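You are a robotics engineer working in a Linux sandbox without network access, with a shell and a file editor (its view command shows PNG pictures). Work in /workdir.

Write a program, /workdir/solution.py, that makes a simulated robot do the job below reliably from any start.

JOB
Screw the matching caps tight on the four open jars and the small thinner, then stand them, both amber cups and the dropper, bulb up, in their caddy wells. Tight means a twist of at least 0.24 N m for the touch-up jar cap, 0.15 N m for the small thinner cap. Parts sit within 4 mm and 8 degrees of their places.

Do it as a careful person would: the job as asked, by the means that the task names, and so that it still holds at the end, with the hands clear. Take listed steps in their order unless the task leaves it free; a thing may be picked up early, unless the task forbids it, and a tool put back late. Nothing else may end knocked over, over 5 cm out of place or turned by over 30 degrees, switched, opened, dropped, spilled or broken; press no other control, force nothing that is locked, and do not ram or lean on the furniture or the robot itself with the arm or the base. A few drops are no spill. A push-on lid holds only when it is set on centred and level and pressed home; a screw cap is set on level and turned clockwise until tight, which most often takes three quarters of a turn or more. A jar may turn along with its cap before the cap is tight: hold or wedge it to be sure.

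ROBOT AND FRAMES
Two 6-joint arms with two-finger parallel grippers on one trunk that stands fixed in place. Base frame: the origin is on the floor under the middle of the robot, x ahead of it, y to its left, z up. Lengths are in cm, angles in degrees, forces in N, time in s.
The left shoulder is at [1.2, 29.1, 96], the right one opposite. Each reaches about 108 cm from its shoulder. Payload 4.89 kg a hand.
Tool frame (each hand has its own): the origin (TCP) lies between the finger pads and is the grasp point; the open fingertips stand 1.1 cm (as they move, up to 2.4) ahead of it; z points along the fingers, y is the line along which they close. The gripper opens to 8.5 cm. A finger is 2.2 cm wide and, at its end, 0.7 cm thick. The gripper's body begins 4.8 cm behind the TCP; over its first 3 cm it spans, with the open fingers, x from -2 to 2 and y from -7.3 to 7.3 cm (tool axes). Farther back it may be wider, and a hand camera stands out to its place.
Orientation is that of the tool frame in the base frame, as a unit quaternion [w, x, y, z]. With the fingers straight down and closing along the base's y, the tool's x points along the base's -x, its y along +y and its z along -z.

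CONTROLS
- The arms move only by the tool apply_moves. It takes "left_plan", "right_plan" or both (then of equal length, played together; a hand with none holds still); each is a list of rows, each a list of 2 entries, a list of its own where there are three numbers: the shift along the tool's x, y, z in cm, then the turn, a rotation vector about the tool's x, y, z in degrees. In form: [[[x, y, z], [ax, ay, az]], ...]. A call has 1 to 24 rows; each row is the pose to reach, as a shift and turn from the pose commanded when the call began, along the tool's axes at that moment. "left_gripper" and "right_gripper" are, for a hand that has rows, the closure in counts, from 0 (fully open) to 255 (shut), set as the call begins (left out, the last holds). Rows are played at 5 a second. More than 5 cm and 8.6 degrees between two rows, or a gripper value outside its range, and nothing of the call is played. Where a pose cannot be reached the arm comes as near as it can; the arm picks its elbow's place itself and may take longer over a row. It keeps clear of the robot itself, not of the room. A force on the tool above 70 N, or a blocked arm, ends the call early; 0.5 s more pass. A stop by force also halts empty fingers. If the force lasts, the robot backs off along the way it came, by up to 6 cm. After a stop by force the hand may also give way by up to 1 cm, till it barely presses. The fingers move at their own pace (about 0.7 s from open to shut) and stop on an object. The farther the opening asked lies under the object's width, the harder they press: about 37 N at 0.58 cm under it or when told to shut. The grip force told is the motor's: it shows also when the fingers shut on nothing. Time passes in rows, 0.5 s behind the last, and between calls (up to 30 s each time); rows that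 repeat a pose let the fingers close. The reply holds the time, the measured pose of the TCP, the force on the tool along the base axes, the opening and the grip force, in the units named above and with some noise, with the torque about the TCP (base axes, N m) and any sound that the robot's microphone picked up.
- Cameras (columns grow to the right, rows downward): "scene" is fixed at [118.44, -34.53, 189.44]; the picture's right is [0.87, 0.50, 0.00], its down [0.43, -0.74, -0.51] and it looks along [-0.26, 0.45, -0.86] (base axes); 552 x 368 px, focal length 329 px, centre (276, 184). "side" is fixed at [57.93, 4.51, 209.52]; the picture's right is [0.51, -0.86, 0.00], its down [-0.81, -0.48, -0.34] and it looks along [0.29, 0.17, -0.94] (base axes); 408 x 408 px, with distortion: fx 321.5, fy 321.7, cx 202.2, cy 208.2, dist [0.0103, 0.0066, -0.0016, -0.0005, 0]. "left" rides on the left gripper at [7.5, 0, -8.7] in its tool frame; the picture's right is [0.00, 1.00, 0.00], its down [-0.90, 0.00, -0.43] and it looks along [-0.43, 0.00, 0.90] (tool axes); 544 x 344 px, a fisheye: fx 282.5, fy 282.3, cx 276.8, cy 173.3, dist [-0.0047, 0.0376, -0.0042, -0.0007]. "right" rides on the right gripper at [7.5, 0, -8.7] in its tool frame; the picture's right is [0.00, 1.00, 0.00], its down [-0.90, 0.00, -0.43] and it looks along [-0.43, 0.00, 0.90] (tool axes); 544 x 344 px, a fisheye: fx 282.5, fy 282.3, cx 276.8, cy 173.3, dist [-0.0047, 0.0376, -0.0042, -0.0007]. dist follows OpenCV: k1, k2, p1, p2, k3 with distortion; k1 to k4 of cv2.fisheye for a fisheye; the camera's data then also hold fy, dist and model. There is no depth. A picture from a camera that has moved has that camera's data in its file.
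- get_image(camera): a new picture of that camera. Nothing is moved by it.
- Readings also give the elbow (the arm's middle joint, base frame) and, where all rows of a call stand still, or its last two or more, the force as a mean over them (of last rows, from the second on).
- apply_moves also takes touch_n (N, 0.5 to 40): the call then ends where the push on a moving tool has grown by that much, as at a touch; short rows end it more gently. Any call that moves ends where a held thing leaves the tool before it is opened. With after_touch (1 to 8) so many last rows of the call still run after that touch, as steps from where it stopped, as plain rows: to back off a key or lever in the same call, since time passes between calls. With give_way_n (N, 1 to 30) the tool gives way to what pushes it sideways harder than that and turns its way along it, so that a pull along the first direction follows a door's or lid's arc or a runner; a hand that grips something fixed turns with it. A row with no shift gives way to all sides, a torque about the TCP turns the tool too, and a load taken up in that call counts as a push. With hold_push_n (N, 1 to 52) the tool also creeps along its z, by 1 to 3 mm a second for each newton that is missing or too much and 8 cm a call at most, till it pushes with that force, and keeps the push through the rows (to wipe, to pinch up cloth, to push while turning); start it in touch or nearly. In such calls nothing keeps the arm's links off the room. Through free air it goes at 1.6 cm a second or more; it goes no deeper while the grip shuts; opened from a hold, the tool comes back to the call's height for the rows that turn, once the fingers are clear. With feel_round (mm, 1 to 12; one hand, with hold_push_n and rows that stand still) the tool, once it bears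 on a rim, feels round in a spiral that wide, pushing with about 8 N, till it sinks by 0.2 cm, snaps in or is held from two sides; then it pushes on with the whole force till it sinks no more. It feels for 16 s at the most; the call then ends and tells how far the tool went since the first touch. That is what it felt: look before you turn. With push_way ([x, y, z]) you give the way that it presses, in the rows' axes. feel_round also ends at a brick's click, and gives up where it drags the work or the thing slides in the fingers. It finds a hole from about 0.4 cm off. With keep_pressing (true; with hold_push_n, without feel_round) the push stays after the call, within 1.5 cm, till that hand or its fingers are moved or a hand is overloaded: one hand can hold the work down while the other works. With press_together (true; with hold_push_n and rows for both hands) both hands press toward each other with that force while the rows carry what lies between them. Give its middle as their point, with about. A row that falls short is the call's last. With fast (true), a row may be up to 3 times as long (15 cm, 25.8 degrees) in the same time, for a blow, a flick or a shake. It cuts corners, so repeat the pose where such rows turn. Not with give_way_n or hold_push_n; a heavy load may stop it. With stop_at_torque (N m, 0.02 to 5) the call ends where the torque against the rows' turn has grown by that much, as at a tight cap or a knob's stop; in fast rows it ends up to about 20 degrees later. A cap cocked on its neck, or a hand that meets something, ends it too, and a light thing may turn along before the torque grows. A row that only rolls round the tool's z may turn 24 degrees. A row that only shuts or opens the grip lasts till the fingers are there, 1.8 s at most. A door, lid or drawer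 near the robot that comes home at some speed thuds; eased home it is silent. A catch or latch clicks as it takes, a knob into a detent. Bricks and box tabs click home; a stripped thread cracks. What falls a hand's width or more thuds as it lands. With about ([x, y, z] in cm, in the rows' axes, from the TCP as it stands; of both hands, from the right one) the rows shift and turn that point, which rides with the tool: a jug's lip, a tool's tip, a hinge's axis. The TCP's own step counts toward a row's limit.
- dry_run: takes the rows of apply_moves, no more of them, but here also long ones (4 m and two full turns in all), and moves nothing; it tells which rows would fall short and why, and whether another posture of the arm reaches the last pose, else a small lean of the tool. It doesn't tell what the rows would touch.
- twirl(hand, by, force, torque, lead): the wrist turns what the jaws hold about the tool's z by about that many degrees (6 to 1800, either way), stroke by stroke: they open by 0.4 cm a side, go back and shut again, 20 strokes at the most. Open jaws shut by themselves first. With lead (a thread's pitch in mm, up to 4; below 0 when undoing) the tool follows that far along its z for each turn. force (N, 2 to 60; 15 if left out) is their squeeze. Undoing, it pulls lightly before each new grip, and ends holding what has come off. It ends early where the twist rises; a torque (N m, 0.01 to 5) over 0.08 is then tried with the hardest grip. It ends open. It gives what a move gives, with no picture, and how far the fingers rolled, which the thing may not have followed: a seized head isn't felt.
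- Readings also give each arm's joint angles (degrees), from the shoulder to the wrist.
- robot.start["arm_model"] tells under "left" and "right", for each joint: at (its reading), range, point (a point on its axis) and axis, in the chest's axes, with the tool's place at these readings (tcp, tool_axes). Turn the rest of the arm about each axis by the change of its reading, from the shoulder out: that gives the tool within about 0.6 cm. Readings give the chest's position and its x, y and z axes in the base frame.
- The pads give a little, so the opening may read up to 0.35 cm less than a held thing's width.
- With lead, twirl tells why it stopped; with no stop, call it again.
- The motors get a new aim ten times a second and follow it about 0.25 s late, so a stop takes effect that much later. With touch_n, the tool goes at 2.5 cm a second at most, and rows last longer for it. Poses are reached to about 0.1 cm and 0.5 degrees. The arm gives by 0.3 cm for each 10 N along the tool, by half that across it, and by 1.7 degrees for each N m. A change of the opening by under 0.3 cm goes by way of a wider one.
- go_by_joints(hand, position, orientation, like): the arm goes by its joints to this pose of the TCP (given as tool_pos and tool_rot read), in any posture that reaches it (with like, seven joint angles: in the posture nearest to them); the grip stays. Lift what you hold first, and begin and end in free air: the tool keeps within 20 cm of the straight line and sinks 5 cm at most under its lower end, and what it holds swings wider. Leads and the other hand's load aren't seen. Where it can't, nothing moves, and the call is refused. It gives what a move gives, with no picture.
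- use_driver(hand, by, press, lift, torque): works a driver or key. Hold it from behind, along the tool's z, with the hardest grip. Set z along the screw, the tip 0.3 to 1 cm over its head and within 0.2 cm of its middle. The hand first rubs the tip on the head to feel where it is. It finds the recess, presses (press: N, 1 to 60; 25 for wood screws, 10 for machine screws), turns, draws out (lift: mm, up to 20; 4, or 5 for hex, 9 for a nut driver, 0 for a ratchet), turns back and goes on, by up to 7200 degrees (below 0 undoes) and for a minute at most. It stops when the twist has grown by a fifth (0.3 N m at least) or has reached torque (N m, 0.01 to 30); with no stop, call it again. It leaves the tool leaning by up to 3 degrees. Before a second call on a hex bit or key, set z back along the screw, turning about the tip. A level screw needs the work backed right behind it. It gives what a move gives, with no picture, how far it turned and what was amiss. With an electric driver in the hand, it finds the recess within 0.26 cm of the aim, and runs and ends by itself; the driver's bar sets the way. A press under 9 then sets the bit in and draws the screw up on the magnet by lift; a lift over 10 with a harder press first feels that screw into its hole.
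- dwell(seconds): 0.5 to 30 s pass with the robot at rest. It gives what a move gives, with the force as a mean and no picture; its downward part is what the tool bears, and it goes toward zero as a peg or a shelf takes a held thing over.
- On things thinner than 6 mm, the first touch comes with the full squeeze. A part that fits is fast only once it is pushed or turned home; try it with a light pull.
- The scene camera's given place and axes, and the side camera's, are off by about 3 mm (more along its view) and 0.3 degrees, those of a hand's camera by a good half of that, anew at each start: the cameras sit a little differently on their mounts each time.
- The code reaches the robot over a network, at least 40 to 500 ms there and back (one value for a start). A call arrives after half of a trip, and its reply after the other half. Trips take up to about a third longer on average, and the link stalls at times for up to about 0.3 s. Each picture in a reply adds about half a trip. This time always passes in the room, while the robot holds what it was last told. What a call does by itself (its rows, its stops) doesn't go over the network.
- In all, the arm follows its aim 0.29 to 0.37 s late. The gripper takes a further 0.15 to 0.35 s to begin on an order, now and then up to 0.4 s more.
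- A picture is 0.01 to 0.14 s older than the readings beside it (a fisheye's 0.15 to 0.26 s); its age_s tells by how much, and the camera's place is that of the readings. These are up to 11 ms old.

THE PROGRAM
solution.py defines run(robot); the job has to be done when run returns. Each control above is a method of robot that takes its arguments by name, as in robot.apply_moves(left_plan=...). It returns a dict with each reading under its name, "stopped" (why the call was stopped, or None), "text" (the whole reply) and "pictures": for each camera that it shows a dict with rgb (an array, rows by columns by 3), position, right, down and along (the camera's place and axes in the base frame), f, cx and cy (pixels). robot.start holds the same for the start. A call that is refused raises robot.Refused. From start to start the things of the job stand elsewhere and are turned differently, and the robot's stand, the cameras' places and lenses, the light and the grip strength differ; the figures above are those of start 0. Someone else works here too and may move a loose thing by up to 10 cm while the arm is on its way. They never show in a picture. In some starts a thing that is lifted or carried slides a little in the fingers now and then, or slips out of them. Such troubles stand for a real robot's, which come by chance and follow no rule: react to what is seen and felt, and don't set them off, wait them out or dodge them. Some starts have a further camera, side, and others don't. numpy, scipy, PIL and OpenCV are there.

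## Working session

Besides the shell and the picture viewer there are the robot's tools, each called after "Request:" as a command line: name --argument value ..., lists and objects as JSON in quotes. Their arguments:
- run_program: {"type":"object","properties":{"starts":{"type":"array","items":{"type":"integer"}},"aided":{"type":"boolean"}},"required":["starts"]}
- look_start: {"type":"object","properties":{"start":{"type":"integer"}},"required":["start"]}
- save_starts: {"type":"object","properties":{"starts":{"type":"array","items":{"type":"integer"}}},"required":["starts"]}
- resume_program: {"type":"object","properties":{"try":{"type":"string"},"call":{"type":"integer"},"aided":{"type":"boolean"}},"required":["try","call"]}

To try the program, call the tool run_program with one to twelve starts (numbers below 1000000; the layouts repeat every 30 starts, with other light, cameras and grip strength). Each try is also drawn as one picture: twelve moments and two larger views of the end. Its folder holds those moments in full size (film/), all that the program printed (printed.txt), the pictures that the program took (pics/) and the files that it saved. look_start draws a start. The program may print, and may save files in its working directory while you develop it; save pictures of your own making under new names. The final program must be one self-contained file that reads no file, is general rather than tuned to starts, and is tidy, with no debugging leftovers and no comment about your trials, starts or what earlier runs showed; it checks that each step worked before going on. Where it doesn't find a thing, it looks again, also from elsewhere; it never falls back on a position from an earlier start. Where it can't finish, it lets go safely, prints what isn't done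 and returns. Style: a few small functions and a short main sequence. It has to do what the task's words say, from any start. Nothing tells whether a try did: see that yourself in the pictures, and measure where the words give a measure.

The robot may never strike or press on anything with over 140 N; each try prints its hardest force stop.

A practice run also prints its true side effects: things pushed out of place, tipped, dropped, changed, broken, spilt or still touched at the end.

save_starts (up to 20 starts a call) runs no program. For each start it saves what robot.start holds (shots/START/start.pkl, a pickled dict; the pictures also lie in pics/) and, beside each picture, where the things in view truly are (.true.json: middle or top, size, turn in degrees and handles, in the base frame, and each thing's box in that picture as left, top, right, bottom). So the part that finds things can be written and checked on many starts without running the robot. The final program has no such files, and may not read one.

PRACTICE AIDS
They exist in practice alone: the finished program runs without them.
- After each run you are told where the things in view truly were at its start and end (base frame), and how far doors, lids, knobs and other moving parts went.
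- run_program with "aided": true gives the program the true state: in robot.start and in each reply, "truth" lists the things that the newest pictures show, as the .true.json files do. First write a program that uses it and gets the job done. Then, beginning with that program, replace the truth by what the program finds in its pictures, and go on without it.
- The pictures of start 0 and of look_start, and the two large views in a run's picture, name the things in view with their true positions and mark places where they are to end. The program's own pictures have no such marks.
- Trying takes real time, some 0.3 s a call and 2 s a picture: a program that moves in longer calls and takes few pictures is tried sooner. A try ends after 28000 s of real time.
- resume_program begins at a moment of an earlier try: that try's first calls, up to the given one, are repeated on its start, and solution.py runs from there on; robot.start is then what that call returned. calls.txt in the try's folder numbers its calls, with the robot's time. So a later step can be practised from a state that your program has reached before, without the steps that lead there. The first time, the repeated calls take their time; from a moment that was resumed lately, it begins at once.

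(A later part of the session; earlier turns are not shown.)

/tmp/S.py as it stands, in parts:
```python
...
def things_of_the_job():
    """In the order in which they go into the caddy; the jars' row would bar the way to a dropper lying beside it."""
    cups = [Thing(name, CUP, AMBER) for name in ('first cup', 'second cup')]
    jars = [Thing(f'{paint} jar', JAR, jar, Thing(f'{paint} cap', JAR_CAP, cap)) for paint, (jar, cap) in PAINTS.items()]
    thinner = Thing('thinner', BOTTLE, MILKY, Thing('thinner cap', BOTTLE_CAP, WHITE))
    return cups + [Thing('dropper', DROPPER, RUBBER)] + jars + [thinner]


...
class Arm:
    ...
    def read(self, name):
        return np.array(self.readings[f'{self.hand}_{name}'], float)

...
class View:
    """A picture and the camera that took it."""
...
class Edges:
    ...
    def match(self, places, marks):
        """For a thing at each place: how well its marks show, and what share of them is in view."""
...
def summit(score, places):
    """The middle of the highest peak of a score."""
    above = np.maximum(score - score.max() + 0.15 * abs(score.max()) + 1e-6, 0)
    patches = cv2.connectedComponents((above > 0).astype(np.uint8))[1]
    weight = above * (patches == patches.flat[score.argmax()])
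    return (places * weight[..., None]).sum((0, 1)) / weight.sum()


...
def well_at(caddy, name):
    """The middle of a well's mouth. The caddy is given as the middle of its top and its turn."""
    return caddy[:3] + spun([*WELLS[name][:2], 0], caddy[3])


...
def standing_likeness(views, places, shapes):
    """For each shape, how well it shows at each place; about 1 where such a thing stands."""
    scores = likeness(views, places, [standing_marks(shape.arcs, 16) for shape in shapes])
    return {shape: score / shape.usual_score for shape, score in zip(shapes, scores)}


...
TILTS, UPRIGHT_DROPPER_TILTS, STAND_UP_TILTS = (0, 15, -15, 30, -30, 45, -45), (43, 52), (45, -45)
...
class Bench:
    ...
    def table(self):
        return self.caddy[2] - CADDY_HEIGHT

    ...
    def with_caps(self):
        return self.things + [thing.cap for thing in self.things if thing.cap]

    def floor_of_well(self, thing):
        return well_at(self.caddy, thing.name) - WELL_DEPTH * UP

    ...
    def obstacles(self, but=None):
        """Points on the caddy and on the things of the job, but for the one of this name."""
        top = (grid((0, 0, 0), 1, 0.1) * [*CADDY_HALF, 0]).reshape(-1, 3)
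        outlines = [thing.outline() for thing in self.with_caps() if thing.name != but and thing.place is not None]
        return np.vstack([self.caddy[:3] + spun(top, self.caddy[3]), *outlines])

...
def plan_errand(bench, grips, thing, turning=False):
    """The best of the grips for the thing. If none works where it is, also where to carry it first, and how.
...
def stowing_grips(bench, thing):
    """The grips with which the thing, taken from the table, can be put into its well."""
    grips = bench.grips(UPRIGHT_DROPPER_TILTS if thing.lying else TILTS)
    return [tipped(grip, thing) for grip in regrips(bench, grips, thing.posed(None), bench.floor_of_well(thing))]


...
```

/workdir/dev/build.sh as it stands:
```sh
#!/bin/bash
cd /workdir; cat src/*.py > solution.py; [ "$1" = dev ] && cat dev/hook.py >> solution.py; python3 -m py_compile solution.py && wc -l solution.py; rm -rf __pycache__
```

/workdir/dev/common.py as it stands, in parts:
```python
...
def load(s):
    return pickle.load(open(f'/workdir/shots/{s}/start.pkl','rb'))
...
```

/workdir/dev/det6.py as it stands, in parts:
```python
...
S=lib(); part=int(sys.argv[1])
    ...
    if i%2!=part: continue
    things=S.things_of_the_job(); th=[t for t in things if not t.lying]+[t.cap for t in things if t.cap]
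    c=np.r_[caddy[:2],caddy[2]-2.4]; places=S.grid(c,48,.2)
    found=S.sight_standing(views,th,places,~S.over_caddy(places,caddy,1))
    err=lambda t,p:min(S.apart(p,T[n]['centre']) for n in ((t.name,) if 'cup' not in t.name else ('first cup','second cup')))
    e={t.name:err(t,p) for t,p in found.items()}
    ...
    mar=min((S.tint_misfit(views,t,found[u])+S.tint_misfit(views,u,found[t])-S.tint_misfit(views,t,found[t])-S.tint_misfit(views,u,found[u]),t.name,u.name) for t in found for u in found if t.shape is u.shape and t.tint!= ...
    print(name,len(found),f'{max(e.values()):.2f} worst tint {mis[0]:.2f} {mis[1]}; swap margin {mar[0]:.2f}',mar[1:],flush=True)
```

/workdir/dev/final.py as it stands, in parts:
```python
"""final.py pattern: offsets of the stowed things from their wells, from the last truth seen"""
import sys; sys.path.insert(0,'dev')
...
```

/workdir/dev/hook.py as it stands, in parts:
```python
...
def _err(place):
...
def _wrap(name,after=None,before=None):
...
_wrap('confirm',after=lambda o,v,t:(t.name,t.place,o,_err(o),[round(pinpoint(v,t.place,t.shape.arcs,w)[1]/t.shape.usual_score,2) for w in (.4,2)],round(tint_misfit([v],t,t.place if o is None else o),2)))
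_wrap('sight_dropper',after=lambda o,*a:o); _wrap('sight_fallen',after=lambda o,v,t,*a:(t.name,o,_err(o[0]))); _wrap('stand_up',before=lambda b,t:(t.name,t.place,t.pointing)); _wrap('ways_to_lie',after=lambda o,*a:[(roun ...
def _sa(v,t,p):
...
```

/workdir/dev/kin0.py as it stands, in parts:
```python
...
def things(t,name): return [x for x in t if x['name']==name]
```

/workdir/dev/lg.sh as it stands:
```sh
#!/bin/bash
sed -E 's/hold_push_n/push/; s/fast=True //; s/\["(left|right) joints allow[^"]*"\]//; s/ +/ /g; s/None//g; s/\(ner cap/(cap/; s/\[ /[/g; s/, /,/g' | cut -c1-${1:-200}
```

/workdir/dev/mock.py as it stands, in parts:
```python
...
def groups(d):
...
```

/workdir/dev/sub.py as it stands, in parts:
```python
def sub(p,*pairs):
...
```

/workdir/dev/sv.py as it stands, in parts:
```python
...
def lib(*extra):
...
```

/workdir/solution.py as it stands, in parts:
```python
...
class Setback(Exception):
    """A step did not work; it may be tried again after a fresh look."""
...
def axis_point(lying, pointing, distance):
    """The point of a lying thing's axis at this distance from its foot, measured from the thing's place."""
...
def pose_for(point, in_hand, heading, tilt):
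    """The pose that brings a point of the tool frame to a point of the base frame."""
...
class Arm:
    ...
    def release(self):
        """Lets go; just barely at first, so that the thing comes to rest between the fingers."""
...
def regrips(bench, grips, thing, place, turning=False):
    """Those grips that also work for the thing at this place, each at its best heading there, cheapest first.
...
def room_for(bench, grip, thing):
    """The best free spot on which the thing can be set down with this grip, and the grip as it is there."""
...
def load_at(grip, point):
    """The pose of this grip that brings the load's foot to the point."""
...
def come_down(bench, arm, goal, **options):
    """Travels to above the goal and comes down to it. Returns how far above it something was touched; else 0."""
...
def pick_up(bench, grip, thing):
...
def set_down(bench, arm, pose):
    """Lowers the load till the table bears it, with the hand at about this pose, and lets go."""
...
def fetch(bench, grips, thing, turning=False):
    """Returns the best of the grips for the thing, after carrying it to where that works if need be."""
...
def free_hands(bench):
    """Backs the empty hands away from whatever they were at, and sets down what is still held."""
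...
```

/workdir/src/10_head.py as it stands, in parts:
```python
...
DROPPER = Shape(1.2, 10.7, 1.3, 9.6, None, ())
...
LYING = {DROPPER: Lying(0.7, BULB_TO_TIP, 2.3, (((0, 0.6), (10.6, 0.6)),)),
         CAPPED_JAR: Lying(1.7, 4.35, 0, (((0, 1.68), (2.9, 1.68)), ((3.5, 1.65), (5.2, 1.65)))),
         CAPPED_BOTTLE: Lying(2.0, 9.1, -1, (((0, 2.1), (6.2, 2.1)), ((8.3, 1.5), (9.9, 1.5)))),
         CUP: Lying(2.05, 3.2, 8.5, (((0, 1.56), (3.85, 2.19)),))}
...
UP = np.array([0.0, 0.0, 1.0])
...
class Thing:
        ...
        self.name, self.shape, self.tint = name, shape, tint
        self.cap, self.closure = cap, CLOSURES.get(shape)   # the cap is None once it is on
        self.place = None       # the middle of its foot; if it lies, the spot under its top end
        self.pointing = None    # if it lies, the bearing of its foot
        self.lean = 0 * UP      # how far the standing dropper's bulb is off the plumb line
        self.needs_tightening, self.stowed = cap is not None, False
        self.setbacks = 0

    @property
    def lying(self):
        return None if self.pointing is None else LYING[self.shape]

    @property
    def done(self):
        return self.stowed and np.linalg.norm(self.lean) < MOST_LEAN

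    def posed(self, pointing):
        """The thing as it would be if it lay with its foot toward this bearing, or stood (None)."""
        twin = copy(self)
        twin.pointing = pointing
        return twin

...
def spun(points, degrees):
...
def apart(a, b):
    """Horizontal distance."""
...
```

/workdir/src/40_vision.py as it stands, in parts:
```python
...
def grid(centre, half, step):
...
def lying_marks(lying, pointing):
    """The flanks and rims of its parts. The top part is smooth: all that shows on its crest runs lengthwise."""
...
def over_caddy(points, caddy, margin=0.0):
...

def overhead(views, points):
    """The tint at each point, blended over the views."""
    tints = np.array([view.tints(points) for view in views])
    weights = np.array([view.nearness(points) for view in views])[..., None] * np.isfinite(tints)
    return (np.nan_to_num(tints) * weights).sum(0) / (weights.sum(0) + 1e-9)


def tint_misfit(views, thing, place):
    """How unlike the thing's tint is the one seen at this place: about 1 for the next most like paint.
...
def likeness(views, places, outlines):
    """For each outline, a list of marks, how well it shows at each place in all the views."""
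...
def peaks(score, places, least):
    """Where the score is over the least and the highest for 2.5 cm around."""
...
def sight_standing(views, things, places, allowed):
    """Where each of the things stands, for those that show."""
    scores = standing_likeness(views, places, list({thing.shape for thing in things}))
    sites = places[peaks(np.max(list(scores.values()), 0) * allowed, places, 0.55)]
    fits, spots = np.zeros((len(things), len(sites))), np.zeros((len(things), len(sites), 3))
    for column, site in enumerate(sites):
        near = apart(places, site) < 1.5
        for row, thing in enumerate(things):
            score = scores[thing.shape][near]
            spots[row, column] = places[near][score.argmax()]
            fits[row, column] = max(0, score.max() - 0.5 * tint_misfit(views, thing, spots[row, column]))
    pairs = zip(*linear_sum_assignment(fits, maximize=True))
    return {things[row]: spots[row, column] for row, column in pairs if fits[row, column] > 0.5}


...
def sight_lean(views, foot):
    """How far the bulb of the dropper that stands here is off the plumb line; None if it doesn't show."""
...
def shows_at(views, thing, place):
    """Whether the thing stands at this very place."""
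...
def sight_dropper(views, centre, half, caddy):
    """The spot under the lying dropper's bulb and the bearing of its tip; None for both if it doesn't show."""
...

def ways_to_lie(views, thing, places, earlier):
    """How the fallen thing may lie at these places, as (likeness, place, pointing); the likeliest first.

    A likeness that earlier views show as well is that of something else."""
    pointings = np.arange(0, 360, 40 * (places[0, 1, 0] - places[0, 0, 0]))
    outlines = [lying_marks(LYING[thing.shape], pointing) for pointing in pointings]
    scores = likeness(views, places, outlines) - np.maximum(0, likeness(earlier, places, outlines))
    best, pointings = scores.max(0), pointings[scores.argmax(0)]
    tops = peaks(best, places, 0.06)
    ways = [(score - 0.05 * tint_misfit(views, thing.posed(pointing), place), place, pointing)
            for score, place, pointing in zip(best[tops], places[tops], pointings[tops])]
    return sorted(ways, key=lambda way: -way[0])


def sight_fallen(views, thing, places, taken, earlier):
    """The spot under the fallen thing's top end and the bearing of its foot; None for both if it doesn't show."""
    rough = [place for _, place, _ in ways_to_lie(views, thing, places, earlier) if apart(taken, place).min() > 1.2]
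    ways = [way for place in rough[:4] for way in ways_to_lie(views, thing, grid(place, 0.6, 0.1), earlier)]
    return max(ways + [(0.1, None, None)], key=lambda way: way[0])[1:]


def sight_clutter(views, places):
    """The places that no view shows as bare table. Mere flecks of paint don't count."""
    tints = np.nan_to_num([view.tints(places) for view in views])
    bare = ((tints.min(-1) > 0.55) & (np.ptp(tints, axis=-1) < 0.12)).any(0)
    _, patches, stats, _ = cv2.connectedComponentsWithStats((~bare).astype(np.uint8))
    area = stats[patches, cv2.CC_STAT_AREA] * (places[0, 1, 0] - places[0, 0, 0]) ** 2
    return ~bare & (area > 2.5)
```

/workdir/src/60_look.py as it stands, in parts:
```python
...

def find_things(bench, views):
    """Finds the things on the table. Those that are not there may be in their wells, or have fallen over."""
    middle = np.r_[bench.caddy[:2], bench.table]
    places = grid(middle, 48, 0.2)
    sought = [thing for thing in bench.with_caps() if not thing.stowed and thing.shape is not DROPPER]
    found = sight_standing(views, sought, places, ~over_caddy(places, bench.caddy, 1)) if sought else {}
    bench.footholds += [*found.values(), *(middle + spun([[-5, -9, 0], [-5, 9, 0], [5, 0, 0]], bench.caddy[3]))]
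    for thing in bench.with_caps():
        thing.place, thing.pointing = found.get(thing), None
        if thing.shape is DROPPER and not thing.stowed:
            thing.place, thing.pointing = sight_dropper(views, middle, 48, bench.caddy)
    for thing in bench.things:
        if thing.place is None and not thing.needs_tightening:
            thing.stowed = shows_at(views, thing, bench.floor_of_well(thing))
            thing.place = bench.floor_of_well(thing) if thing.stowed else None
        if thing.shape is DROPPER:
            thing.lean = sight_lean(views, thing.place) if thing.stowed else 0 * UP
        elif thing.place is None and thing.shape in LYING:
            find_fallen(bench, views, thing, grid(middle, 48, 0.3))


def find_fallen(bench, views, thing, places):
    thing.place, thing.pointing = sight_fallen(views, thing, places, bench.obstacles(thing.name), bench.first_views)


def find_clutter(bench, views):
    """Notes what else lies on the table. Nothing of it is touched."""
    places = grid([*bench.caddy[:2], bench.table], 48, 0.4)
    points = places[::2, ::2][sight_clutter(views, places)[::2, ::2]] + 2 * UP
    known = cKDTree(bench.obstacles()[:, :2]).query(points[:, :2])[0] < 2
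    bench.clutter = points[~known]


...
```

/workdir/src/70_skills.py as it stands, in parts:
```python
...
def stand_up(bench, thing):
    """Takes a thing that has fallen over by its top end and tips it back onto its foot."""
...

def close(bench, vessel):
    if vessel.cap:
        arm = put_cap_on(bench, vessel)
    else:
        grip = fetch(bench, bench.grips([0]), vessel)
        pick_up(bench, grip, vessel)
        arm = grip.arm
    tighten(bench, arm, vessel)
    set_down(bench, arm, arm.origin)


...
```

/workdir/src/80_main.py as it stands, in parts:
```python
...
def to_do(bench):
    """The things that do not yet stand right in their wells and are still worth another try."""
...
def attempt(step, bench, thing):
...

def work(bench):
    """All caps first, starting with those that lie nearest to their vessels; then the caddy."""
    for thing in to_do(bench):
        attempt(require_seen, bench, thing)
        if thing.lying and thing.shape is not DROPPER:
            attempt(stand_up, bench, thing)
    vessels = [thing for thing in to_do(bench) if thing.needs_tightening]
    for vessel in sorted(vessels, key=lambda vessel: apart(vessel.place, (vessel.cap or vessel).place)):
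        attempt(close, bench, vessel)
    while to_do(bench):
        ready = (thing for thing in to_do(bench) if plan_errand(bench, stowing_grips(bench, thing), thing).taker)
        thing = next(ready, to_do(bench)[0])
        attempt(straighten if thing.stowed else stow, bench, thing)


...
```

View /tmp/f.png

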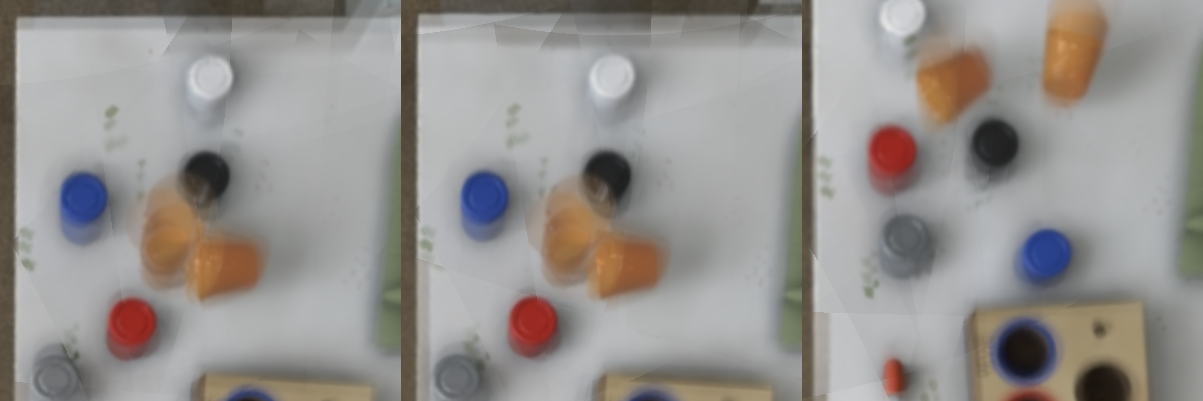

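```bash
cd /workdir && python3 - <<'EOF'
import sys; sys.path.insert(0,'dev')
from sub import sub
sub('src/10_head.py',
("""    @property
    def done(self):""","""    @property
    def fallen(self):
        return self.lying and self.shape is not DROPPER

    @property
    def done(self):"""))
sub('src/40_vision.py',
('''    """Where each of the things stands, for those that show."""''','''    """For those of the things that show standing: how well, and where."""'''),
("return {things[row]: spots[row, column] for row, column in pairs if fits[row, column] > 0.5}",
 "return {things[row]: Sighting(fits[row, column], spots[row, column])\n            for row, column in pairs if fits[row, column] > UNSEEN.fit}"),
("""def overhead(views""","""# How well a thing shows (about 1 where it really is), and there its place and pointing.
Sighting = namedtuple('Sighting', 'fit place pointing', defaults=(None, None))
UNSEEN = Sighting(0.5)


def overhead(views"""),
)
s=open('src/40_vision.py').read()
a=s.index('def ways_to_lie'); b=s.index('def sight_clutter')
s=s[:a]+'''def ways_to_lie(views, thing, places, earlier):
    """Sightings of the thing lying at these places, the best first. What earlier views show too is something else."""
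    pointings = np.arange(0, 360, 40 * (places[0, 1, 0] - places[0, 0, 0]))
    outlines = [lying_marks(LYING[thing.shape], pointing) for pointing in pointings]
    scores = (likeness(views, places, outlines) - np.maximum(0, likeness(earlier, places, outlines))) / 0.2
    best, pointings = scores.max(0), pointings[scores.argmax(0)]
    tops = peaks(best, places, 0.3)
    ways = [Sighting(score - 0.25 * tint_misfit(views, thing.posed(pointing), place), place, pointing)
            for score, place, pointing in zip(best[tops], places[tops], pointings[tops])]
    return sorted(ways, key=lambda way: -way.fit)


def sight_fallen(views, thing, places, taken, earlier):
    """The best sighting of the thing lying on its side, clear of the points that other things take up."""
    rough = [way for way in ways_to_lie(views, thing, places, earlier) if apart(taken, way.place).min() > 1.2]
    fine = [way for near in rough[:4] for way in ways_to_lie(views, thing, grid(near.place, 0.6, 0.1), earlier)]
    return max(fine + [UNSEEN], key=lambda way: way.fit)


'''+s[b:]
open('src/40_vision.py','w').write(s)
s=open('src/60_look.py').read()
a=s.index('def find_things'); b=s.index('def find_clutter')
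s=s[:a]+'''def find_things(bench, views):
    """Finds the things on the table. Those that do not clearly stand there may be in their wells or have fallen over."""
    middle = np.r_[bench.caddy[:2], bench.table]
    places = grid(middle, 48, 0.2)
    sought = [thing for thing in bench.with_caps() if not thing.stowed and thing.shape is not DROPPER]
    found = sight_standing(views, sought, places, ~over_caddy(places, bench.caddy, 1)) if sought else {}
    bench.footholds += [sighting.place for sighting in found.values()]
    bench.footholds += [*middle + spun([[-5, -9, 0], [-5, 9, 0], [5, 0, 0]], bench.caddy[3])]
    for thing in bench.with_caps():
        _, thing.place, thing.pointing = found.get(thing, UNSEEN)
        if thing.shape is DROPPER and not thing.stowed:
            thing.place, thing.pointing = sight_dropper(views, middle, 48, bench.caddy)
    for thing in bench.things:
        if thing.place is None and not thing.needs_tightening:
            thing.stowed = shows_at(views, thing, bench.floor_of_well(thing))
            thing.place = bench.floor_of_well(thing) if thing.stowed else None
        if thing.shape is DROPPER:
            thing.lean = sight_lean(views, thing.place) if thing.stowed else 0 * UP
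        elif thing.shape in LYING and not thing.stowed and found.get(thing, UNSEEN).fit < 0.75:
            find_fallen(bench, views, thing, grid(middle, 48, 0.3), found.get(thing, UNSEEN))


def find_fallen(bench, views, thing, places, rival=UNSEEN):
    """Takes the thing to lie on its side at one of the places, unless the rival sighting is better."""
    fallen = sight_fallen(views, thing, places, bench.obstacles(thing.name), bench.first_views)
    _, thing.place, thing.pointing = max(rival, fallen, key=lambda sighting: sighting.fit)


'''+s[b:]
open('src/60_look.py','w').write(s)
sub('src/70_skills.py',
("""def close(bench, vessel):
    if vessel.cap:
""","""def close(bench, vessel):
    if vessel.fallen:
        stand_up(bench, vessel)
    if vessel.cap:
"""))
sub('src/80_main.py',
("""        if thing.lying and thing.shape is not DROPPER:
            attempt(stand_up, bench, thing)
""",""),
("""        ready = (thing for thing in to_do(bench) if plan_errand(bench, stowing_grips(bench, thing), thing).taker)
        thing = next(ready, to_do(bench)[0])
        attempt(straighten if thing.stowed else stow, bench, thing)
""","""        thing = next((thing for thing in to_do(bench) if within_grasp(bench, thing)), to_do(bench)[0])
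        attempt(straighten if thing.stowed else stand_up if thing.fallen else stow, bench, thing)
"""),
("""def work(bench):""",'''def within_grasp(bench, thing):
    """Whether a hand gets at the thing now; if not, others may have to be cleared away first."""
    grips = bench.grips(STAND_UP_TILTS) if thing.fallen else stowing_grips(bench, thing)
    return plan_errand(bench, grips, thing).taker is not None


def work(bench):'''))
sub('dev/hook.py',("(t.name,o,_err(o[0]))","(t.name,o,_err(o[1]))"),("_wrap('stand_up'","_wrap('sight_standing',after=lambda o,*a:{t.name:round(float(s.fit),2) for t,s in o.items()}); _wrap('stand_up'"))
sub('dev/det6.py',("    err=lambda","    fit=min((s.fit,t.name) for t,s in found.items()); cup=min(s.fit for t,s in found.items() if 'cup' in t.name); found={t:s.place for t,s in found.items()}\n    err=lambda"),
("th=[t for t in things if not t.lying]","th=[t for t in things if t.shape is not S.DROPPER]"),("print(name,len(found),","print(name,len(found),f'fit {fit[0]:.2f} {fit[1]} cup {cup:.2f}',"))
EOF
(timeout 500 python3 dev/det6.py 0 > /tmp/a0.txt 2>&1 &) ; timeout 500 python3 dev/det6.py 1 > /tmp/a1.txt 2>&1; sleep 10; cat /tmp/a0.txt /tmp/a1.txt | cut -c1-150
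```

```text
009_start10 12 fit 0.80 silver cap cup 0.90 0.20 worst tint 0.08 red jar; swap margin 1.38 ('black jar', 'blue jar')
009_start12 12 fit 0.78 silver jar cup 0.97 0.15 worst tint 0.06 thinner; swap margin 1.34 ('black jar', 'blue jar')
009_start15 12 fit 0.77 silver jar cup 1.01 0.20 worst tint 0.05 red cap; swap margin 1.90 ('black jar', 'blue jar')
009_start17 12 fit 0.81 silver jar cup 1.01 0.23 worst tint 0.05 thinner; swap margin 1.55 ('black jar', 'blue jar')
009_start4 12 fit 0.92 thinner cap cup 1.08 0.30 worst tint 0.05 red jar; swap margin 1.38 ('black jar', 'blue jar')
009_start7 12 fit 0.93 silver jar cup 1.01 0.27 worst tint 0.04 blue jar; swap margin 1.95 ('black jar', 'blue jar')
012_start0#0 12 fit 0.69 silver cap cup 0.86 0.23 worst tint 0.07 thinner; swap margin 1.32 ('black jar', 'blue jar')
012_start13#0 12 fit 0.89 thinner cup 0.98 0.27 worst tint 0.05 silver jar; swap margin 1.68 ('black jar', 'blue jar')
012_start4#0 12 fit 0.88 silver cap cup 1.05 0.30 worst tint 0.04 red jar; swap margin 1.47 ('black jar', 'blue jar')
009_start11 12 fit 0.91 silver cap cup 0.96 0.32 worst tint 0.13 thinner; swap margin 1.16 ('black jar', 'blue jar')
009_start14 12 fit 0.91 thinner cup 0.95 0.30 worst tint 0.04 red jar; swap margin 1.30 ('black jar', 'blue jar')
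009_start16 12 fit 0.91 thinner cup 0.99 0.30 worst tint 0.05 red cap; swap margin 1.47 ('black jar', 'blue jar')
009_start2 12 fit 0.91 silver cap cup 0.92 0.30 worst tint 0.12 red cap; swap margin 2.31 ('black jar', 'blue jar')
009_start5 12 fit 0.87 thinner cup 0.92 0.18 worst tint 0.06 red jar; swap margin 1.52 ('black jar', 'blue jar')
009_start8 12 fit 0.79 silver cap cup 0.95 0.21 worst tint 0.07 silver jar; swap margin 1.49 ('black jar', 'blue jar')
012_start1#0 12 fit 0.79 red jar cup 1.02 0.29 worst tint 0.46 red jar; swap margin 1.11 ('black jar', 'blue jar')
012_start3#0 12 fit 0.83 thinner cup 1.02 0.20 worst tint 0.08 blue jar; swap margin 1.52 ('blue jar', 'silver jar')
012_start9#0 12 fit 0.86 thinner cup 0.98 0.24 worst tint 0.04 red cap; swap margin 1.20 ('black jar', 'blue jar')
```

```bash
cd /workdir && cat > dev/exp_topple.py <<'EOF'


# ---- development: once all caps are on, lay some things on their sides and turn the dropper
_stow=stow; _T=[0]
def stow(bench,thing):
    if _T[0]: return _stow(bench,thing)
    _T[0]=1; rng=np.random.default_rng(int(abs(bench.robot.start['left_tool_pos'][0])*1000)+int(bench.caddy[0]*100))
    for i in (rng.integers(2),rng.integers(3,7),rng.choice([0,1,7,7,3,4,5,6])):
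        t=bench.things[i]
        if t.lying: continue
        try:
            g=fetch(bench,bench.grips((-45,)),t); a=g.arm
            for _ in range(40):
                p=rng.uniform(0,360); tilt=45-LYING[t.shape].slope
                try: spot,there=room_for(bench,g._replace(tilt=tilt),t.posed(p)); break
                except Setback: pass
            pick_up(bench,g,t); L=LYING[t.shape]
            come_down(bench,a,pose_for(spot+axis_point(L,p,0)-UP,a.foot,there.heading,tilt)); a.release(); t.place,t.pointing=spot,p
            print('Setback (exp) laid',t.name,spot.round(),round(p))
        except Setback as s: print('Setback (exp)',s); free_hands(bench)
    t=bench.things[2]; g=regrips(bench,bench.grips((0,)),t,t.place)[0]; p=rng.uniform(0,360)
    spot,there=room_for(bench,g,t.posed(p)); pick_up(bench,g,t); set_down(bench,g.arm,load_at(there,spot)); raise Setback(f'(exp) dropper points {round(p)}')
EOF
dev/build.sh dev; cat dev/exp_topple.py >> solution.py; python3 -m py_compile solution.py; rm -rf __pycache__
```

```text
1461 solution.py
```

Request:
run_program --starts '[0,4,28]' --aided true

```text
start 0: the program ran to its end; ended at 1282 s after 676 calls; force stops 0; side effects: none; picture: runs/023_start0/film.png
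truly, at the start (base frame, cm): paint caddy middle [89.8, 9.4, 75.2], turned -106.0 degrees; touch-up jar middle [94.7, 25.2, 76.4], turned -163.0 degrees; touch-up jar middle [88.0, 25.8, 76.4], turned 25.0 degrees; touch-up jar middle [85.3, -15.2, 76.4], turned -3.0 degrees; touch-up jar middle [76.0, 12.2, 76.4], turned -122.0 degrees; small thinner bottle middle [80.2, 26.6, 78.8], turned -35.0 degrees; amber measuring cup middle [86.9, -31.1, 75.9], turned 4.0 degrees; amber measuring cup middle [94.2, -20.0, 75.9], turned 39.0 degrees; paint dropper middle [78.5, -1.8, 74.5], turned -5.0 degrees; touch-up jar cap middle [78.6, -13.5, 74.8], turned -173.0 degrees; touch-up jar cap middle [79.8, -31.0, 74.8], turned -87.0 degrees; touch-up jar cap middle [80.4, -23.3, 74.8], turned -118.0 degrees; touch-up jar cap middle [93.5, -29.3, 74.8], turned 145.0 degrees; small thinner cap middle [92.9, -8.4, 74.8], turned -13.0 degrees
truly, at the end (base frame, cm): paint caddy middle [89.8, 9.4, 75.2], turned -106.0 degrees; touch-up jar middle [89.7, 17.0, 77.0], turned -48.0 degrees; touch-up jar middle [88.4, 12.4, 77.0], turned -171.0 degrees; touch-up jar middle [86.8, 7.6, 77.0], turned 41.0 degrees; touch-up jar middle [85.5, 3.3, 77.0], turned 16.0 degrees; small thinner bottle middle [94.6, 15.1, 79.4], turned 106.0 degrees; amber measuring cup middle [91.4, 4.5, 76.5], turned 58.0 degrees; amber measuring cup middle [92.8, 9.8, 76.5], turned 71.0 degrees; paint dropper middle [90.1, 0.6, 79.9], turned 5.0 degrees; touch-up jar cap middle [89.7, 17.0, 78.9], turned 7.0 degrees; touch-up jar cap middle [88.4, 12.4, 79.0], turned -173.0 degrees; touch-up jar cap middle [86.8, 7.6, 78.9], turned 2.0 degrees; touch-up jar cap middle [85.5, 3.3, 79.0], turned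 35.0 degrees; small thinner cap middle [94.6, 15.1, 83.7], turned -126.0 degrees
truly, parts that move: airbrush trigger slides from 0 (shut) to 4 (open) mm: -0 at the start, -0 to -0 on the way, -0 at the end; kitchen scale tare button slides from 0 (shut) to 2 (open) mm: -0 at the start, -0 to -0 on the way, -0 at the end
Setback (exp) laid first cup [ 87. -30.  74.] 322
Setback (exp) laid silver jar [84. -7. 74.] 13
Setback (exp) laid thinner [82. 26. 74.] 227
Setback: (exp) dropper points 1.
Setback: no hand gets at the second cup.
clock 1282.1 surveys 4 dabs 18 twists ['0.57', '0.24', '0.72', '0.38', '0.4']

start 4: the program ran to its end; ended at 1406 s after 726 calls; force stops 0; side effects: none; picture: runs/023_start4/film.png
truly, at the start (base frame, cm): paint caddy middle [90.3, 4.8, 75.2], turned -94.0 degrees; touch-up jar middle [84.6, 31.9, 76.4], turned -103.0 degrees; touch-up jar middle [92.8, 19.6, 76.4], turned 96.0 degrees; touch-up jar middle [78.5, 16.1, 76.4], turned 49.0 degrees; touch-up jar middle [78.0, 25.5, 76.4], turned -63.0 degrees; small thinner bottle middle [86.2, 22.3, 78.8], turned -131.0 degrees; amber measuring cup middle [94.7, -16.1, 75.9], turned -79.0 degrees; amber measuring cup middle [90.1, -25.4, 75.9], turned 14.0 degrees; paint dropper middle [78.5, 3.2, 74.5], turned -5.0 degrees; touch-up jar cap middle [85.5, -16.9, 74.8], turned -175.0 degrees; touch-up jar cap middle [79.2, -10.3, 74.8], turned -77.0 degrees; touch-up jar cap middle [78.4, -16.4, 74.8], turned -160.0 degrees; touch-up jar cap middle [89.2, -9.3, 74.8], turned 89.0 degrees; small thinner cap middle [79.2, -26.0, 74.8], turned -86.0 degrees
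truly, at the end (base frame, cm): paint caddy middle [90.3, 4.8, 75.2], turned -94.0 degrees; touch-up jar middle [88.4, 12.2, 77.0], turned 3.0 degrees; touch-up jar middle [88.1, 7.4, 77.0], turned -131.0 degrees; touch-up jar middle [87.8, 2.7, 77.0], turned 37.0 degrees; touch-up jar middle [87.6, -2.2, 77.0], turned 77.0 degrees; small thinner bottle middle [93.7, 11.8, 79.4], turned 4.0 degrees; amber measuring cup middle [92.9, 0.4, 76.5], turned -157.0 degrees; amber measuring cup middle [93.3, 5.9, 76.5], turned -151.0 degrees; paint dropper middle [92.7, -3.6, 79.9], turned 38.0 degrees; touch-up jar cap middle [88.4, 12.2, 78.9], turned 32.0 degrees; touch-up jar cap middle [88.1, 7.4, 79.0], turned 144.0 degrees; touch-up jar cap middle [87.8, 2.7, 78.9], turned -121.0 degrees; touch-up jar cap middle [87.6, -2.2, 79.0], turned -108.0 degrees; small thinner cap middle [93.7, 11.8, 83.7], turned 71.0 degrees
truly, parts that move: kitchen scale tare button slides from 0 (shut) to 2 (open) mm: -0 at the start, -0 to -0 on the way, -0 at the end
Setback: the fingers did not close on the blue cap.
Setback (exp) laid first cup [ 89. -12.  74.] 322
Setback (exp) laid red jar [78. 17. 74.] 27
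Setback (exp) laid second cup [ 89. -24.  74.] 264
Setback: there is no room for the dropper.
clock 1406.2 surveys 4 dabs 24 twists ['0.89', '0.38', '0.38', '0.59', '0.26']

start 28: the program ran to its end; ended at 1138 s after 607 calls; force stops 0; side effects: none; picture: runs/023_start28/film.png
truly, at the start (base frame, cm): paint caddy middle [63.8, 3.0, 75.2], turned -90.0 degrees; touch-up jar middle [56.6, 17.5, 76.4], turned -68.0 degrees; touch-up jar middle [63.1, 27.1, 76.4], turned -3.0 degrees; touch-up jar middle [81.6, 27.0, 76.4], turned -86.0 degrees; touch-up jar middle [71.8, 17.5, 76.4], turned -12.0 degrees; small thinner bottle middle [58.3, 37.2, 78.8], turned 125.0 degrees; amber measuring cup middle [57.4, -11.9, 75.9], turned 173.0 degrees; amber measuring cup middle [65.8, -18.8, 75.9], turned -8.0 degrees; paint dropper middle [53.5, 3.2, 74.5], turned -5.0 degrees; touch-up jar cap middle [57.6, -24.7, 74.8], turned 42.0 degrees; touch-up jar cap middle [50.9, -24.4, 74.8], turned 41.0 degrees; touch-up jar cap middle [58.3, -18.4, 74.8], turned -24.0 degrees; touch-up jar cap middle [73.5, 1.0, 74.8], turned 6.0 degrees; small thinner cap middle [75.6, -4.8, 74.8], turned -18.0 degrees; left model wing middle [78.2, -17.0, 74.7], turned -90.0 degrees; kitchen scale tare button middle [86.8, -21.1, 75.9], slid to -0.0 (shut 0.0, open 0.2)
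truly, at the end (base frame, cm): paint caddy middle [63.8, 3.0, 75.2], turned -90.0 degrees; touch-up jar middle [61.4, 10.1, 77.0], turned 16.0 degrees; touch-up jar middle [61.3, 5.3, 77.0], turned 88.0 degrees; touch-up jar middle [61.4, 0.6, 77.0], turned 10.0 degrees; touch-up jar middle [61.4, -4.2, 77.0], turned -54.0 degrees; small thinner bottle middle [66.7, 9.9, 79.4], turned -118.0 degrees; amber measuring cup middle [66.6, 4.1, 76.5], turned 21.0 degrees; amber measuring cup middle [66.6, -1.4, 76.5], turned 2.0 degrees; paint dropper middle [66.7, -5.4, 79.9], turned -5.0 degrees; touch-up jar cap middle [61.4, 10.1, 78.9], turned -111.0 degrees; touch-up jar cap middle [61.3, 5.3, 79.0], turned -139.0 degrees; touch-up jar cap middle [61.4, 0.6, 78.9], turned 180.0 degrees; touch-up jar cap middle [61.4, -4.2, 79.0], turned 46.0 degrees; small thinner cap middle [66.7, 9.9, 83.7], turned -158.0 degrees; paint stirrer middle [76.4, 40.4, 74.2], turned -92.0 degrees; paint stirrer middle [80.1, 41.4, 74.2], turned -86.0 degrees
truly, parts that move: kitchen scale tare button slides from 0 (shut) to 2 (open) mm: -0 at the start, -0 to -0 on the way, -0 at the end
Setback (exp) laid second cup [ 58. -12.  74.] 242
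Setback (exp) laid blue jar [ 56. -21.  74.] 19
Setback: (exp) dropper points 129.
clock 1138.3 surveys 4 dabs 28 twists ['0.37', '0.45', '0.24', '0.5', '0.37']
```

```bash
cd /workdir; python3 dev/final.py 023; grep -h "sight_fallen\|sight_standing\|stand_up\|^Setback\|>> stow" runs/023_start0/log.txt | dev/lg.sh 230 | head -40
```

```text
023_start0 caddy [0.04 0.04] blue 0.12/0 red  0.21/0 silv 0.22/0 blac 0.19/0 drop 0.06/0 firs 0.13/0 seco 0.04/0 thin 0.33/0
023_start28 caddy [-0.01  0.03] blue 0.06/0 red  0.05/0 silv 0.16/0 blac 0.17/0 drop 0.15/0 firs 0.21/0 seco 0.12/0 thin 0.18/0
023_start4 caddy [ 0.03 -0.  ] blue 0.18/0 red  0.16/0 silv 0.05/0 blac 0.04/0 drop 0.24/2 firs 0.07/0 seco 0.15/0 thin 0.23/0
<< sight_standing {'first cup': 0.87,'second cup': 0.98,'blue jar': 0.92,'red jar': 1.05,'silver jar': 0.84,'black jar': 1.13,'thinner': 1.03,'blue cap': 1.1,'red cap': 1.28,'silver cap': 0.71,'black cap': 1.08,'thinner cap': 1.07
Setback (exp) laid first cup [87. -30. 74.] 322
Setback (exp) laid silver jar [84. -7. 74.] 13
Setback (exp) laid thinner [82. 26. 74.] 227
Setback: (exp) dropper points 1.
<< sight_standing {'second cup': 0.99,'blue jar': 1.29,'red jar': 1.31,'black jar': 1.24} cpu11.2
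<< sight_fallen ('first cup',Sighting(fit=np.float64(0.7951405059385254),place=array([87.47,-29.48,74.04]),pointing=np.float64(315.99999999998204)),('cup',array([-0.83,0.62]))) cpu73.6
>> stand_up ('first cup',array([87.47,-29.48,74.04]),np.float64(315.99999999998204))
<< sight_fallen ('first cup',Sighting(fit=np.float64(1.0572432206896965),place=array([87.47,-29.33,74.04]),pointing=np.float64(319.9999999999818)),('cup',array([-0.83,0.77]))) cpu2.0
>> stow first cup
>> stow dropper
>> stow blue jar
>> stow red jar
>> stow black jar
>> stow second cup
Setback: no hand gets at the second cup.
<< sight_standing {'second cup': 0.97} cpu5.0
<< sight_fallen ('silver jar',Sighting(fit=np.float64(1.0537661745037932),place=array([84.04,-7.06,74.13]),pointing=np.float64(15.99999999999909)),('jar cap',array([0.04,-0.06]))) cpu84.6
<< sight_fallen ('thinner',Sighting(fit=np.float64(0.872778120320453),place=array([82.14,25.94,74.13]),pointing=np.float64(227.99999999998704)),('thi cap',array([-0.06,0.14]))) cpu118.6
>> stow second cup
>> stand_up ('silver jar',array([84.04,-7.06,74.13]),np.float64(15.99999999999909))
<< sight_fallen ('silver jar',Sighting(fit=np.float64(1.0432446736716177),place=array([84.04,-7.11,74.13]),pointing=np.float64(11.999999999999318)),('jar cap',array([0.04,-0.11]))) cpu1.9
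>> stow silver jar
>> stand_up ('thinner',array([82.14,25.94,74.13]),np.float64(227.99999999998704))
<< sight_fallen ('thinner',Sighting(fit=np.float64(0.9661512356329436),place=array([82.29,25.79,74.13]),pointing=np.float64(227.99999999998704)),('thi cap',array([0.09,-0.01]))) cpu2.8
>> stow thinner
```

```bash
cd /workdir && cp -r src dev/src_023 && awk 'length>120{print FILENAME": "FNR": "length}' src/*.py; sed -n '/^def find_things/,/^def find_clutter/p' src/60_look.py; cat src/80_main.py | sed -n 1,50p
```

```text
src/10_head.py: 114: 121
src/60_look.py: 25: 121
src/60_look.py: 68: 121
def find_things(bench, views):
    """Finds the things on the table. Those that do not clearly stand there may be in their wells or have fallen over."""
    middle = np.r_[bench.caddy[:2], bench.table]
    places = grid(middle, 48, 0.2)
    sought = [thing for thing in bench.with_caps() if not thing.stowed and thing.shape is not DROPPER]
    found = sight_standing(views, sought, places, ~over_caddy(places, bench.caddy, 1)) if sought else {}
    bench.footholds += [sighting.place for sighting in found.values()]
    bench.footholds += [*middle + spun([[-5, -9, 0], [-5, 9, 0], [5, 0, 0]], bench.caddy[3])]
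    for thing in bench.with_caps():
        _, thing.place, thing.pointing = found.get(thing, UNSEEN)
        if thing.shape is DROPPER and not thing.stowed:
            thing.place, thing.pointing = sight_dropper(views, middle, 48, bench.caddy)
    for thing in bench.things:
        if thing.place is None and not thing.needs_tightening:
            thing.stowed = shows_at(views, thing, bench.floor_of_well(thing))
            thing.place = bench.floor_of_well(thing) if thing.stowed else None
        if thing.shape is DROPPER:
            thing.lean = sight_lean(views, thing.place) if thing.stowed else 0 * UP
        elif thing.shape in LYING and not thing.stowed and found.get(thing, UNSEEN).fit < 0.75:
            find_fallen(bench, views, thing, grid(middle, 48, 0.3), found.get(thing, UNSEEN))


def find_fallen(bench, views, thing, places, rival=UNSEEN):
    """Takes the thing to lie on its side at one of the places, unless the rival sighting is better."""
    fallen = sight_fallen(views, thing, places, bench.obstacles(thing.name), bench.first_views)
    _, thing.place, thing.pointing = max(rival, fallen, key=lambda sighting: sighting.fit)


def find_clutter(bench, views):
# ---------------------------------------------------------------- the job

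MOST_SETBACKS, MOST_ROUNDS = 5, 20


def to_do(bench):
    """The things that do not yet stand right in their wells and are still worth another try."""
    return [thing for thing in bench.things if not thing.done and thing.setbacks < MOST_SETBACKS]


def attempt(step, bench, thing):
    try:
        step(bench, thing)
    except Setback:
        thing.setbacks += 1
        raise


def require_seen(bench, thing):
    for part in filter(None, (thing, thing.cap)):
        if part.place is None:
            raise Setback(f'the {part.name} is not to be seen')


def within_grasp(bench, thing):
    """Whether a hand gets at the thing now; if not, others may have to be cleared away first."""
    grips = bench.grips(STAND_UP_TILTS) if thing.fallen else stowing_grips(bench, thing)
    return plan_errand(bench, grips, thing).taker is not None


def work(bench):
    """All caps first, starting with those that lie nearest to their vessels; then the caddy."""
    for thing in to_do(bench):
        attempt(require_seen, bench, thing)
    vessels = [thing for thing in to_do(bench) if thing.needs_tightening]
    for vessel in sorted(vessels, key=lambda vessel: apart(vessel.place, (vessel.cap or vessel).place)):
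        attempt(close, bench, vessel)
    while to_do(bench):
        thing = next((thing for thing in to_do(bench) if within_grasp(bench, thing)), to_do(bench)[0])
        attempt(straighten if thing.stowed else stand_up if thing.fallen else stow, bench, thing)


def wind_up(bench):
    try:
        free_hands(bench)
        for arm in bench.arms:
            cross_over(bench, arm, arm.rest)
    except Setback as setback:
        print(f'Setback: {setback}.')
    for thing in bench.things:
```

```bash
cd /workdir && grep -h "shows_at\|<< survey" runs/023_start0/log.txt | dev/lg.sh 420 | head -30; echo; grep -h "shows_at" runs/02[0-3]_*/log.txt runs/018_*/log.txt | grep -v dropper | sed 's/np.float64//' | awk -F"[(,)']+" '{print $2,$4,$6,$7,$8}' | head -3
```

```text
<< survey [('first cup',array([87.05,-30.96]),False),('second cup',array([94.25,-19.96]),False),('dropper',array([78.51,-5.79]),False),('blue jar',array([76.05,12.24]),False),('red jar',array([85.25,-14.96]),False),('silver jar',array([88.05,25.84]),False),('black jar',array([94.65,25.24]),False),('thinner',array([80.25,26.64]),False),('blue cap',array([93.45,-29.16]),False),('red cap',array([80.45,-23.16]),False),('
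<< shows_at ('first cup',False,(0.34,np.float64(2.42),array([0.27,-0.02]))) cpu0.2
<< shows_at ('silver jar',True,(0.65,np.float64(1.11),array([0.23,-0.12]))) cpu0.2
<< shows_at ('thinner',True,(0.52,np.float64(0.46),array([0.2 ,-0.06]))) cpu0.3
<< survey [('first cup',array([87.47,-29.48]),np.False_),('second cup',array([94.27,-19.98]),False),('dropper',array([79.36,-11.55]),False),('blue jar',array([76.27,12.22]),False),('red jar',array([85.47,-15.18]),False),('silver jar',array([88.21,12.41]),np.True_),('black jar',array([94.67,25.22]),False),('thinner',array([94.49,15.37]),np.True_)] cpu89.4
<< shows_at ('first cup',True,(0.75,np.float64(0.07),array([0.14,-0.02]))) cpu0.0
<< shows_at ('dropper',True,) cpu0.0
<< shows_at ('blue jar',True,(1.09,np.float64(0.03),array([-0.17,0.27]))) cpu0.0
<< shows_at ('red jar',True,(1.22,np.float64(0.14),array([-0.02,-0.17]))) cpu0.0
<< shows_at ('black jar',True,(1.0,np.float64(0.0),array([0.24,0.01]))) cpu0.0
<< shows_at ('first cup',True,(0.68,np.float64(0.03),array([0.18,-0.09]))) cpu0.2
<< shows_at ('dropper',True,) cpu0.0
<< shows_at ('blue jar',True,(1.35,np.float64(0.01),array([-0.04,0.14]))) cpu0.2
<< shows_at ('red jar',True,(1.29,np.float64(0.05),array([-0.03,-0.14]))) cpu0.2
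<< shows_at ('silver jar',False,(0.4,np.float64(0.76),array([0.3 ,-0.32]))) cpu0.2
<< shows_at ('black jar',True,(1.13,np.float64(0.03),array([0.13,-0. ]))) cpu0.2
<< shows_at ('thinner',False,(0.29,np.float64(0.03),array([0.24,-0.05]))) cpu0.3
<< survey [('first cup',array([91.33,4.61]),np.True_),('second cup',array([94.24,-19.96]),False),('dropper',array([90.16,0.57]),True),('blue jar',array([85.49,3.18]),np.True_),('red jar',array([86.83,7.81]),np.True_),('silver jar',array([84.04,-7.06]),np.False_),('black jar',array([89.53,17.06]),np.True_),('thinner',array([82.14,25.94]),np.False_)] cpu212.2
<< shows_at ('second cup',True,(0.59,np.float64(0.08),array([-0.03,0.02]))) cpu0.0
<< shows_at ('silver jar',True,(0.79,np.float64(0.02),array([0.08,0.28]))) cpu0.0
<< shows_at ('thinner',True,(1.37,np.float64(0.11),array([0.2 ,-0.21]))) cpu0.0
<< shows_at ('first cup',True,(0.67,np.float64(0.05),array([0.15,-0.11]))) cpu0.2
<< shows_at ('second cup',True,(0.71,np.float64(0.04),array([0.05,0.01]))) cpu0.2
<< shows_at ('dropper',True,) cpu0.0
<< shows_at ('blue jar',True,(1.31,np.float64(0.02),array([-0.03,0.16]))) cpu0.2
<< shows_at ('red jar',True,(1.28,np.float64(0.06),array([-0.06,-0.1 ]))) cpu0.2
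<< shows_at ('silver jar',True,(1.06,np.float64(0.01),array([0.09,0.09]))) cpu0.2
<< shows_at ('black jar',True,(1.09,np.float64(0.01),array([0.14,0.06]))) cpu0.2
<< shows_at ('thinner',True,(1.2,np.float64(0.03),array([0.2 ,-0.28]))) cpu0.2
<< survey [('first cup',array([91.36,4.6 ]),np.True_),('second cup',array([92.87,9.8 ]),np.True_),('dropper',array([90.2 ,0.56]),True),('blue jar',array([85.52,3.16]),np.True_),('red jar',array([86.86,7.79]),np.True_),('silver jar',array([88.2 ,12.42]),np.True_),('black jar',array([89.54,17.05]),np.True_),('thinner',array([94.48,15.39]),np.True_)] cpu3.3

first cup     0.09  array
second cup     0.06  array
blue jar     0.02  array
```

```bash
cd /workdir && cat > dev/wells.py <<'EOF'
import sys; sys.path.insert(0,'dev')
from mock import *
import re,os
S=lib(); out=[]
things=S.things_of_the_job()
for t in things:
    if t.cap: t.shape,t.tint,t.cap=t.closure.shape,t.cap.tint,None
def sa(V,t,p):
    P=S.grid(p,.8,.1); s=S.standing_likeness(V,P,[t.shape])[t.shape]; return float(s.max()),float(S.tint_misfit(V,t,S.summit(s,P)))
D=sorted(os.path.basename(d) for d in glob.glob('runs/0*_start*') if re.search('/0(13|18|2[0-3])',d))
for d in D[int(sys.argv[1])::2]:
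    G=groups(d)
    for k,g in list(enumerate(G))[1:4]+list(enumerate(G))[4:][-1:]:
        sh=[pickle.load(open(f,'rb')) for f in g]; V=[S.View(s['pic'],s['mount']) for s in sh]; c=sh[0]['caddy']
        T=[t for s in sh for t in s['truth'] or []]
        for t in things:
            p=S.well_at(c,t.name)-S.WELL_DEPTH*S.UP
            full=any(S.apart(u['centre'],p)<.7 and 'caddy' not in u['name'] for u in T)
            out.append((d,k,t.name,full,*((S.sight_lean(V,p) is not None,0) if t.shape is S.DROPPER else sa(V,t,p))))
pickle.dump(out,open(f'/tmp/w{sys.argv[1]}.pkl','wb'))
EOF
python3 dev/wells.py 0 & python3 dev/wells.py 1; wait; python3 - <<'EOF'
import pickle,numpy as np,glob,re
np.set_printoptions(precision=2,suppress=True,linewidth=200)
O=pickle.load(open('/tmp/w0.pkl','rb'))+pickle.load(open('/tmp/w1.pkl','rb'))
single={}
for f in glob.glob('/workdir/runs/0*/log.txt'):
    if not re.search('/0(13|18|2[0-3])',f): continue
    prev=''
    for l in open(f):
        m=re.match(r"<< shows_at \('(.*?)', \w+, \(([\d.]+), np.float64\(([\d.]+)",l)
        if m and 'stow' in prev and prev.startswith('SHOT'): single.setdefault(m[1],[]).append(float(m[2])-.5*float(m[3]))
        prev=l
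for n in sorted({o[2] for o in O}):
    f=np.sort([o[4]-.5*o[5] for o in O if o[2]==n and o[3]]); e=np.sort([o[4]-.5*o[5] for o in O if o[2]==n and not o[3]])
    print(n,'full',len(f),f[:4],'empty',len(e),e[-4:],'single',np.sort(single.get(n,[]))[:5])
EOF
```

```text
black jar full 37 [0.92 1.   1.01 1.02] empty 40 [0.53 0.56 0.58 0.6 ] single [0.8  0.81 0.81 0.83 0.84]
blue jar full 40 [1.26 1.27 1.28 1.29] empty 37 [-0.49 -0.47 -0.44 -0.35] single [1.03 1.03 1.03 1.04 1.05]
dropper full 40 [1. 1. 1. 1.] empty 37 [0. 0. 0. 1.] single []
first cup full 48 [0.6  0.62 0.62 0.63] empty 29 [-0.85 -0.84 -0.83 -0.82] single [0.66 0.68 0.69 0.7  0.7 ]
red jar full 40 [1.22 1.23 1.23 1.24] empty 37 [-0.05 -0.05 -0.03 -0.01] single [1.01 1.04 1.06 1.06 1.08]
second cup full 42 [0.65 0.67 0.67 0.67] empty 35 [-0.76 -0.74 -0.73 -0.72] single [0.55 0.57 0.69 0.69 0.69]
silver jar full 40 [0.99 1.   1.   1.  ] empty 37 [0.31 0.33 0.33 0.34] single [0.78 0.79 0.8  0.8  0.81]
thinner full 38 [1.01 1.03 1.08 1.09] empty 39 [0.48 0.48 0.49 0.52] single [1.08 1.16 1.19 1.22 1.23]
```

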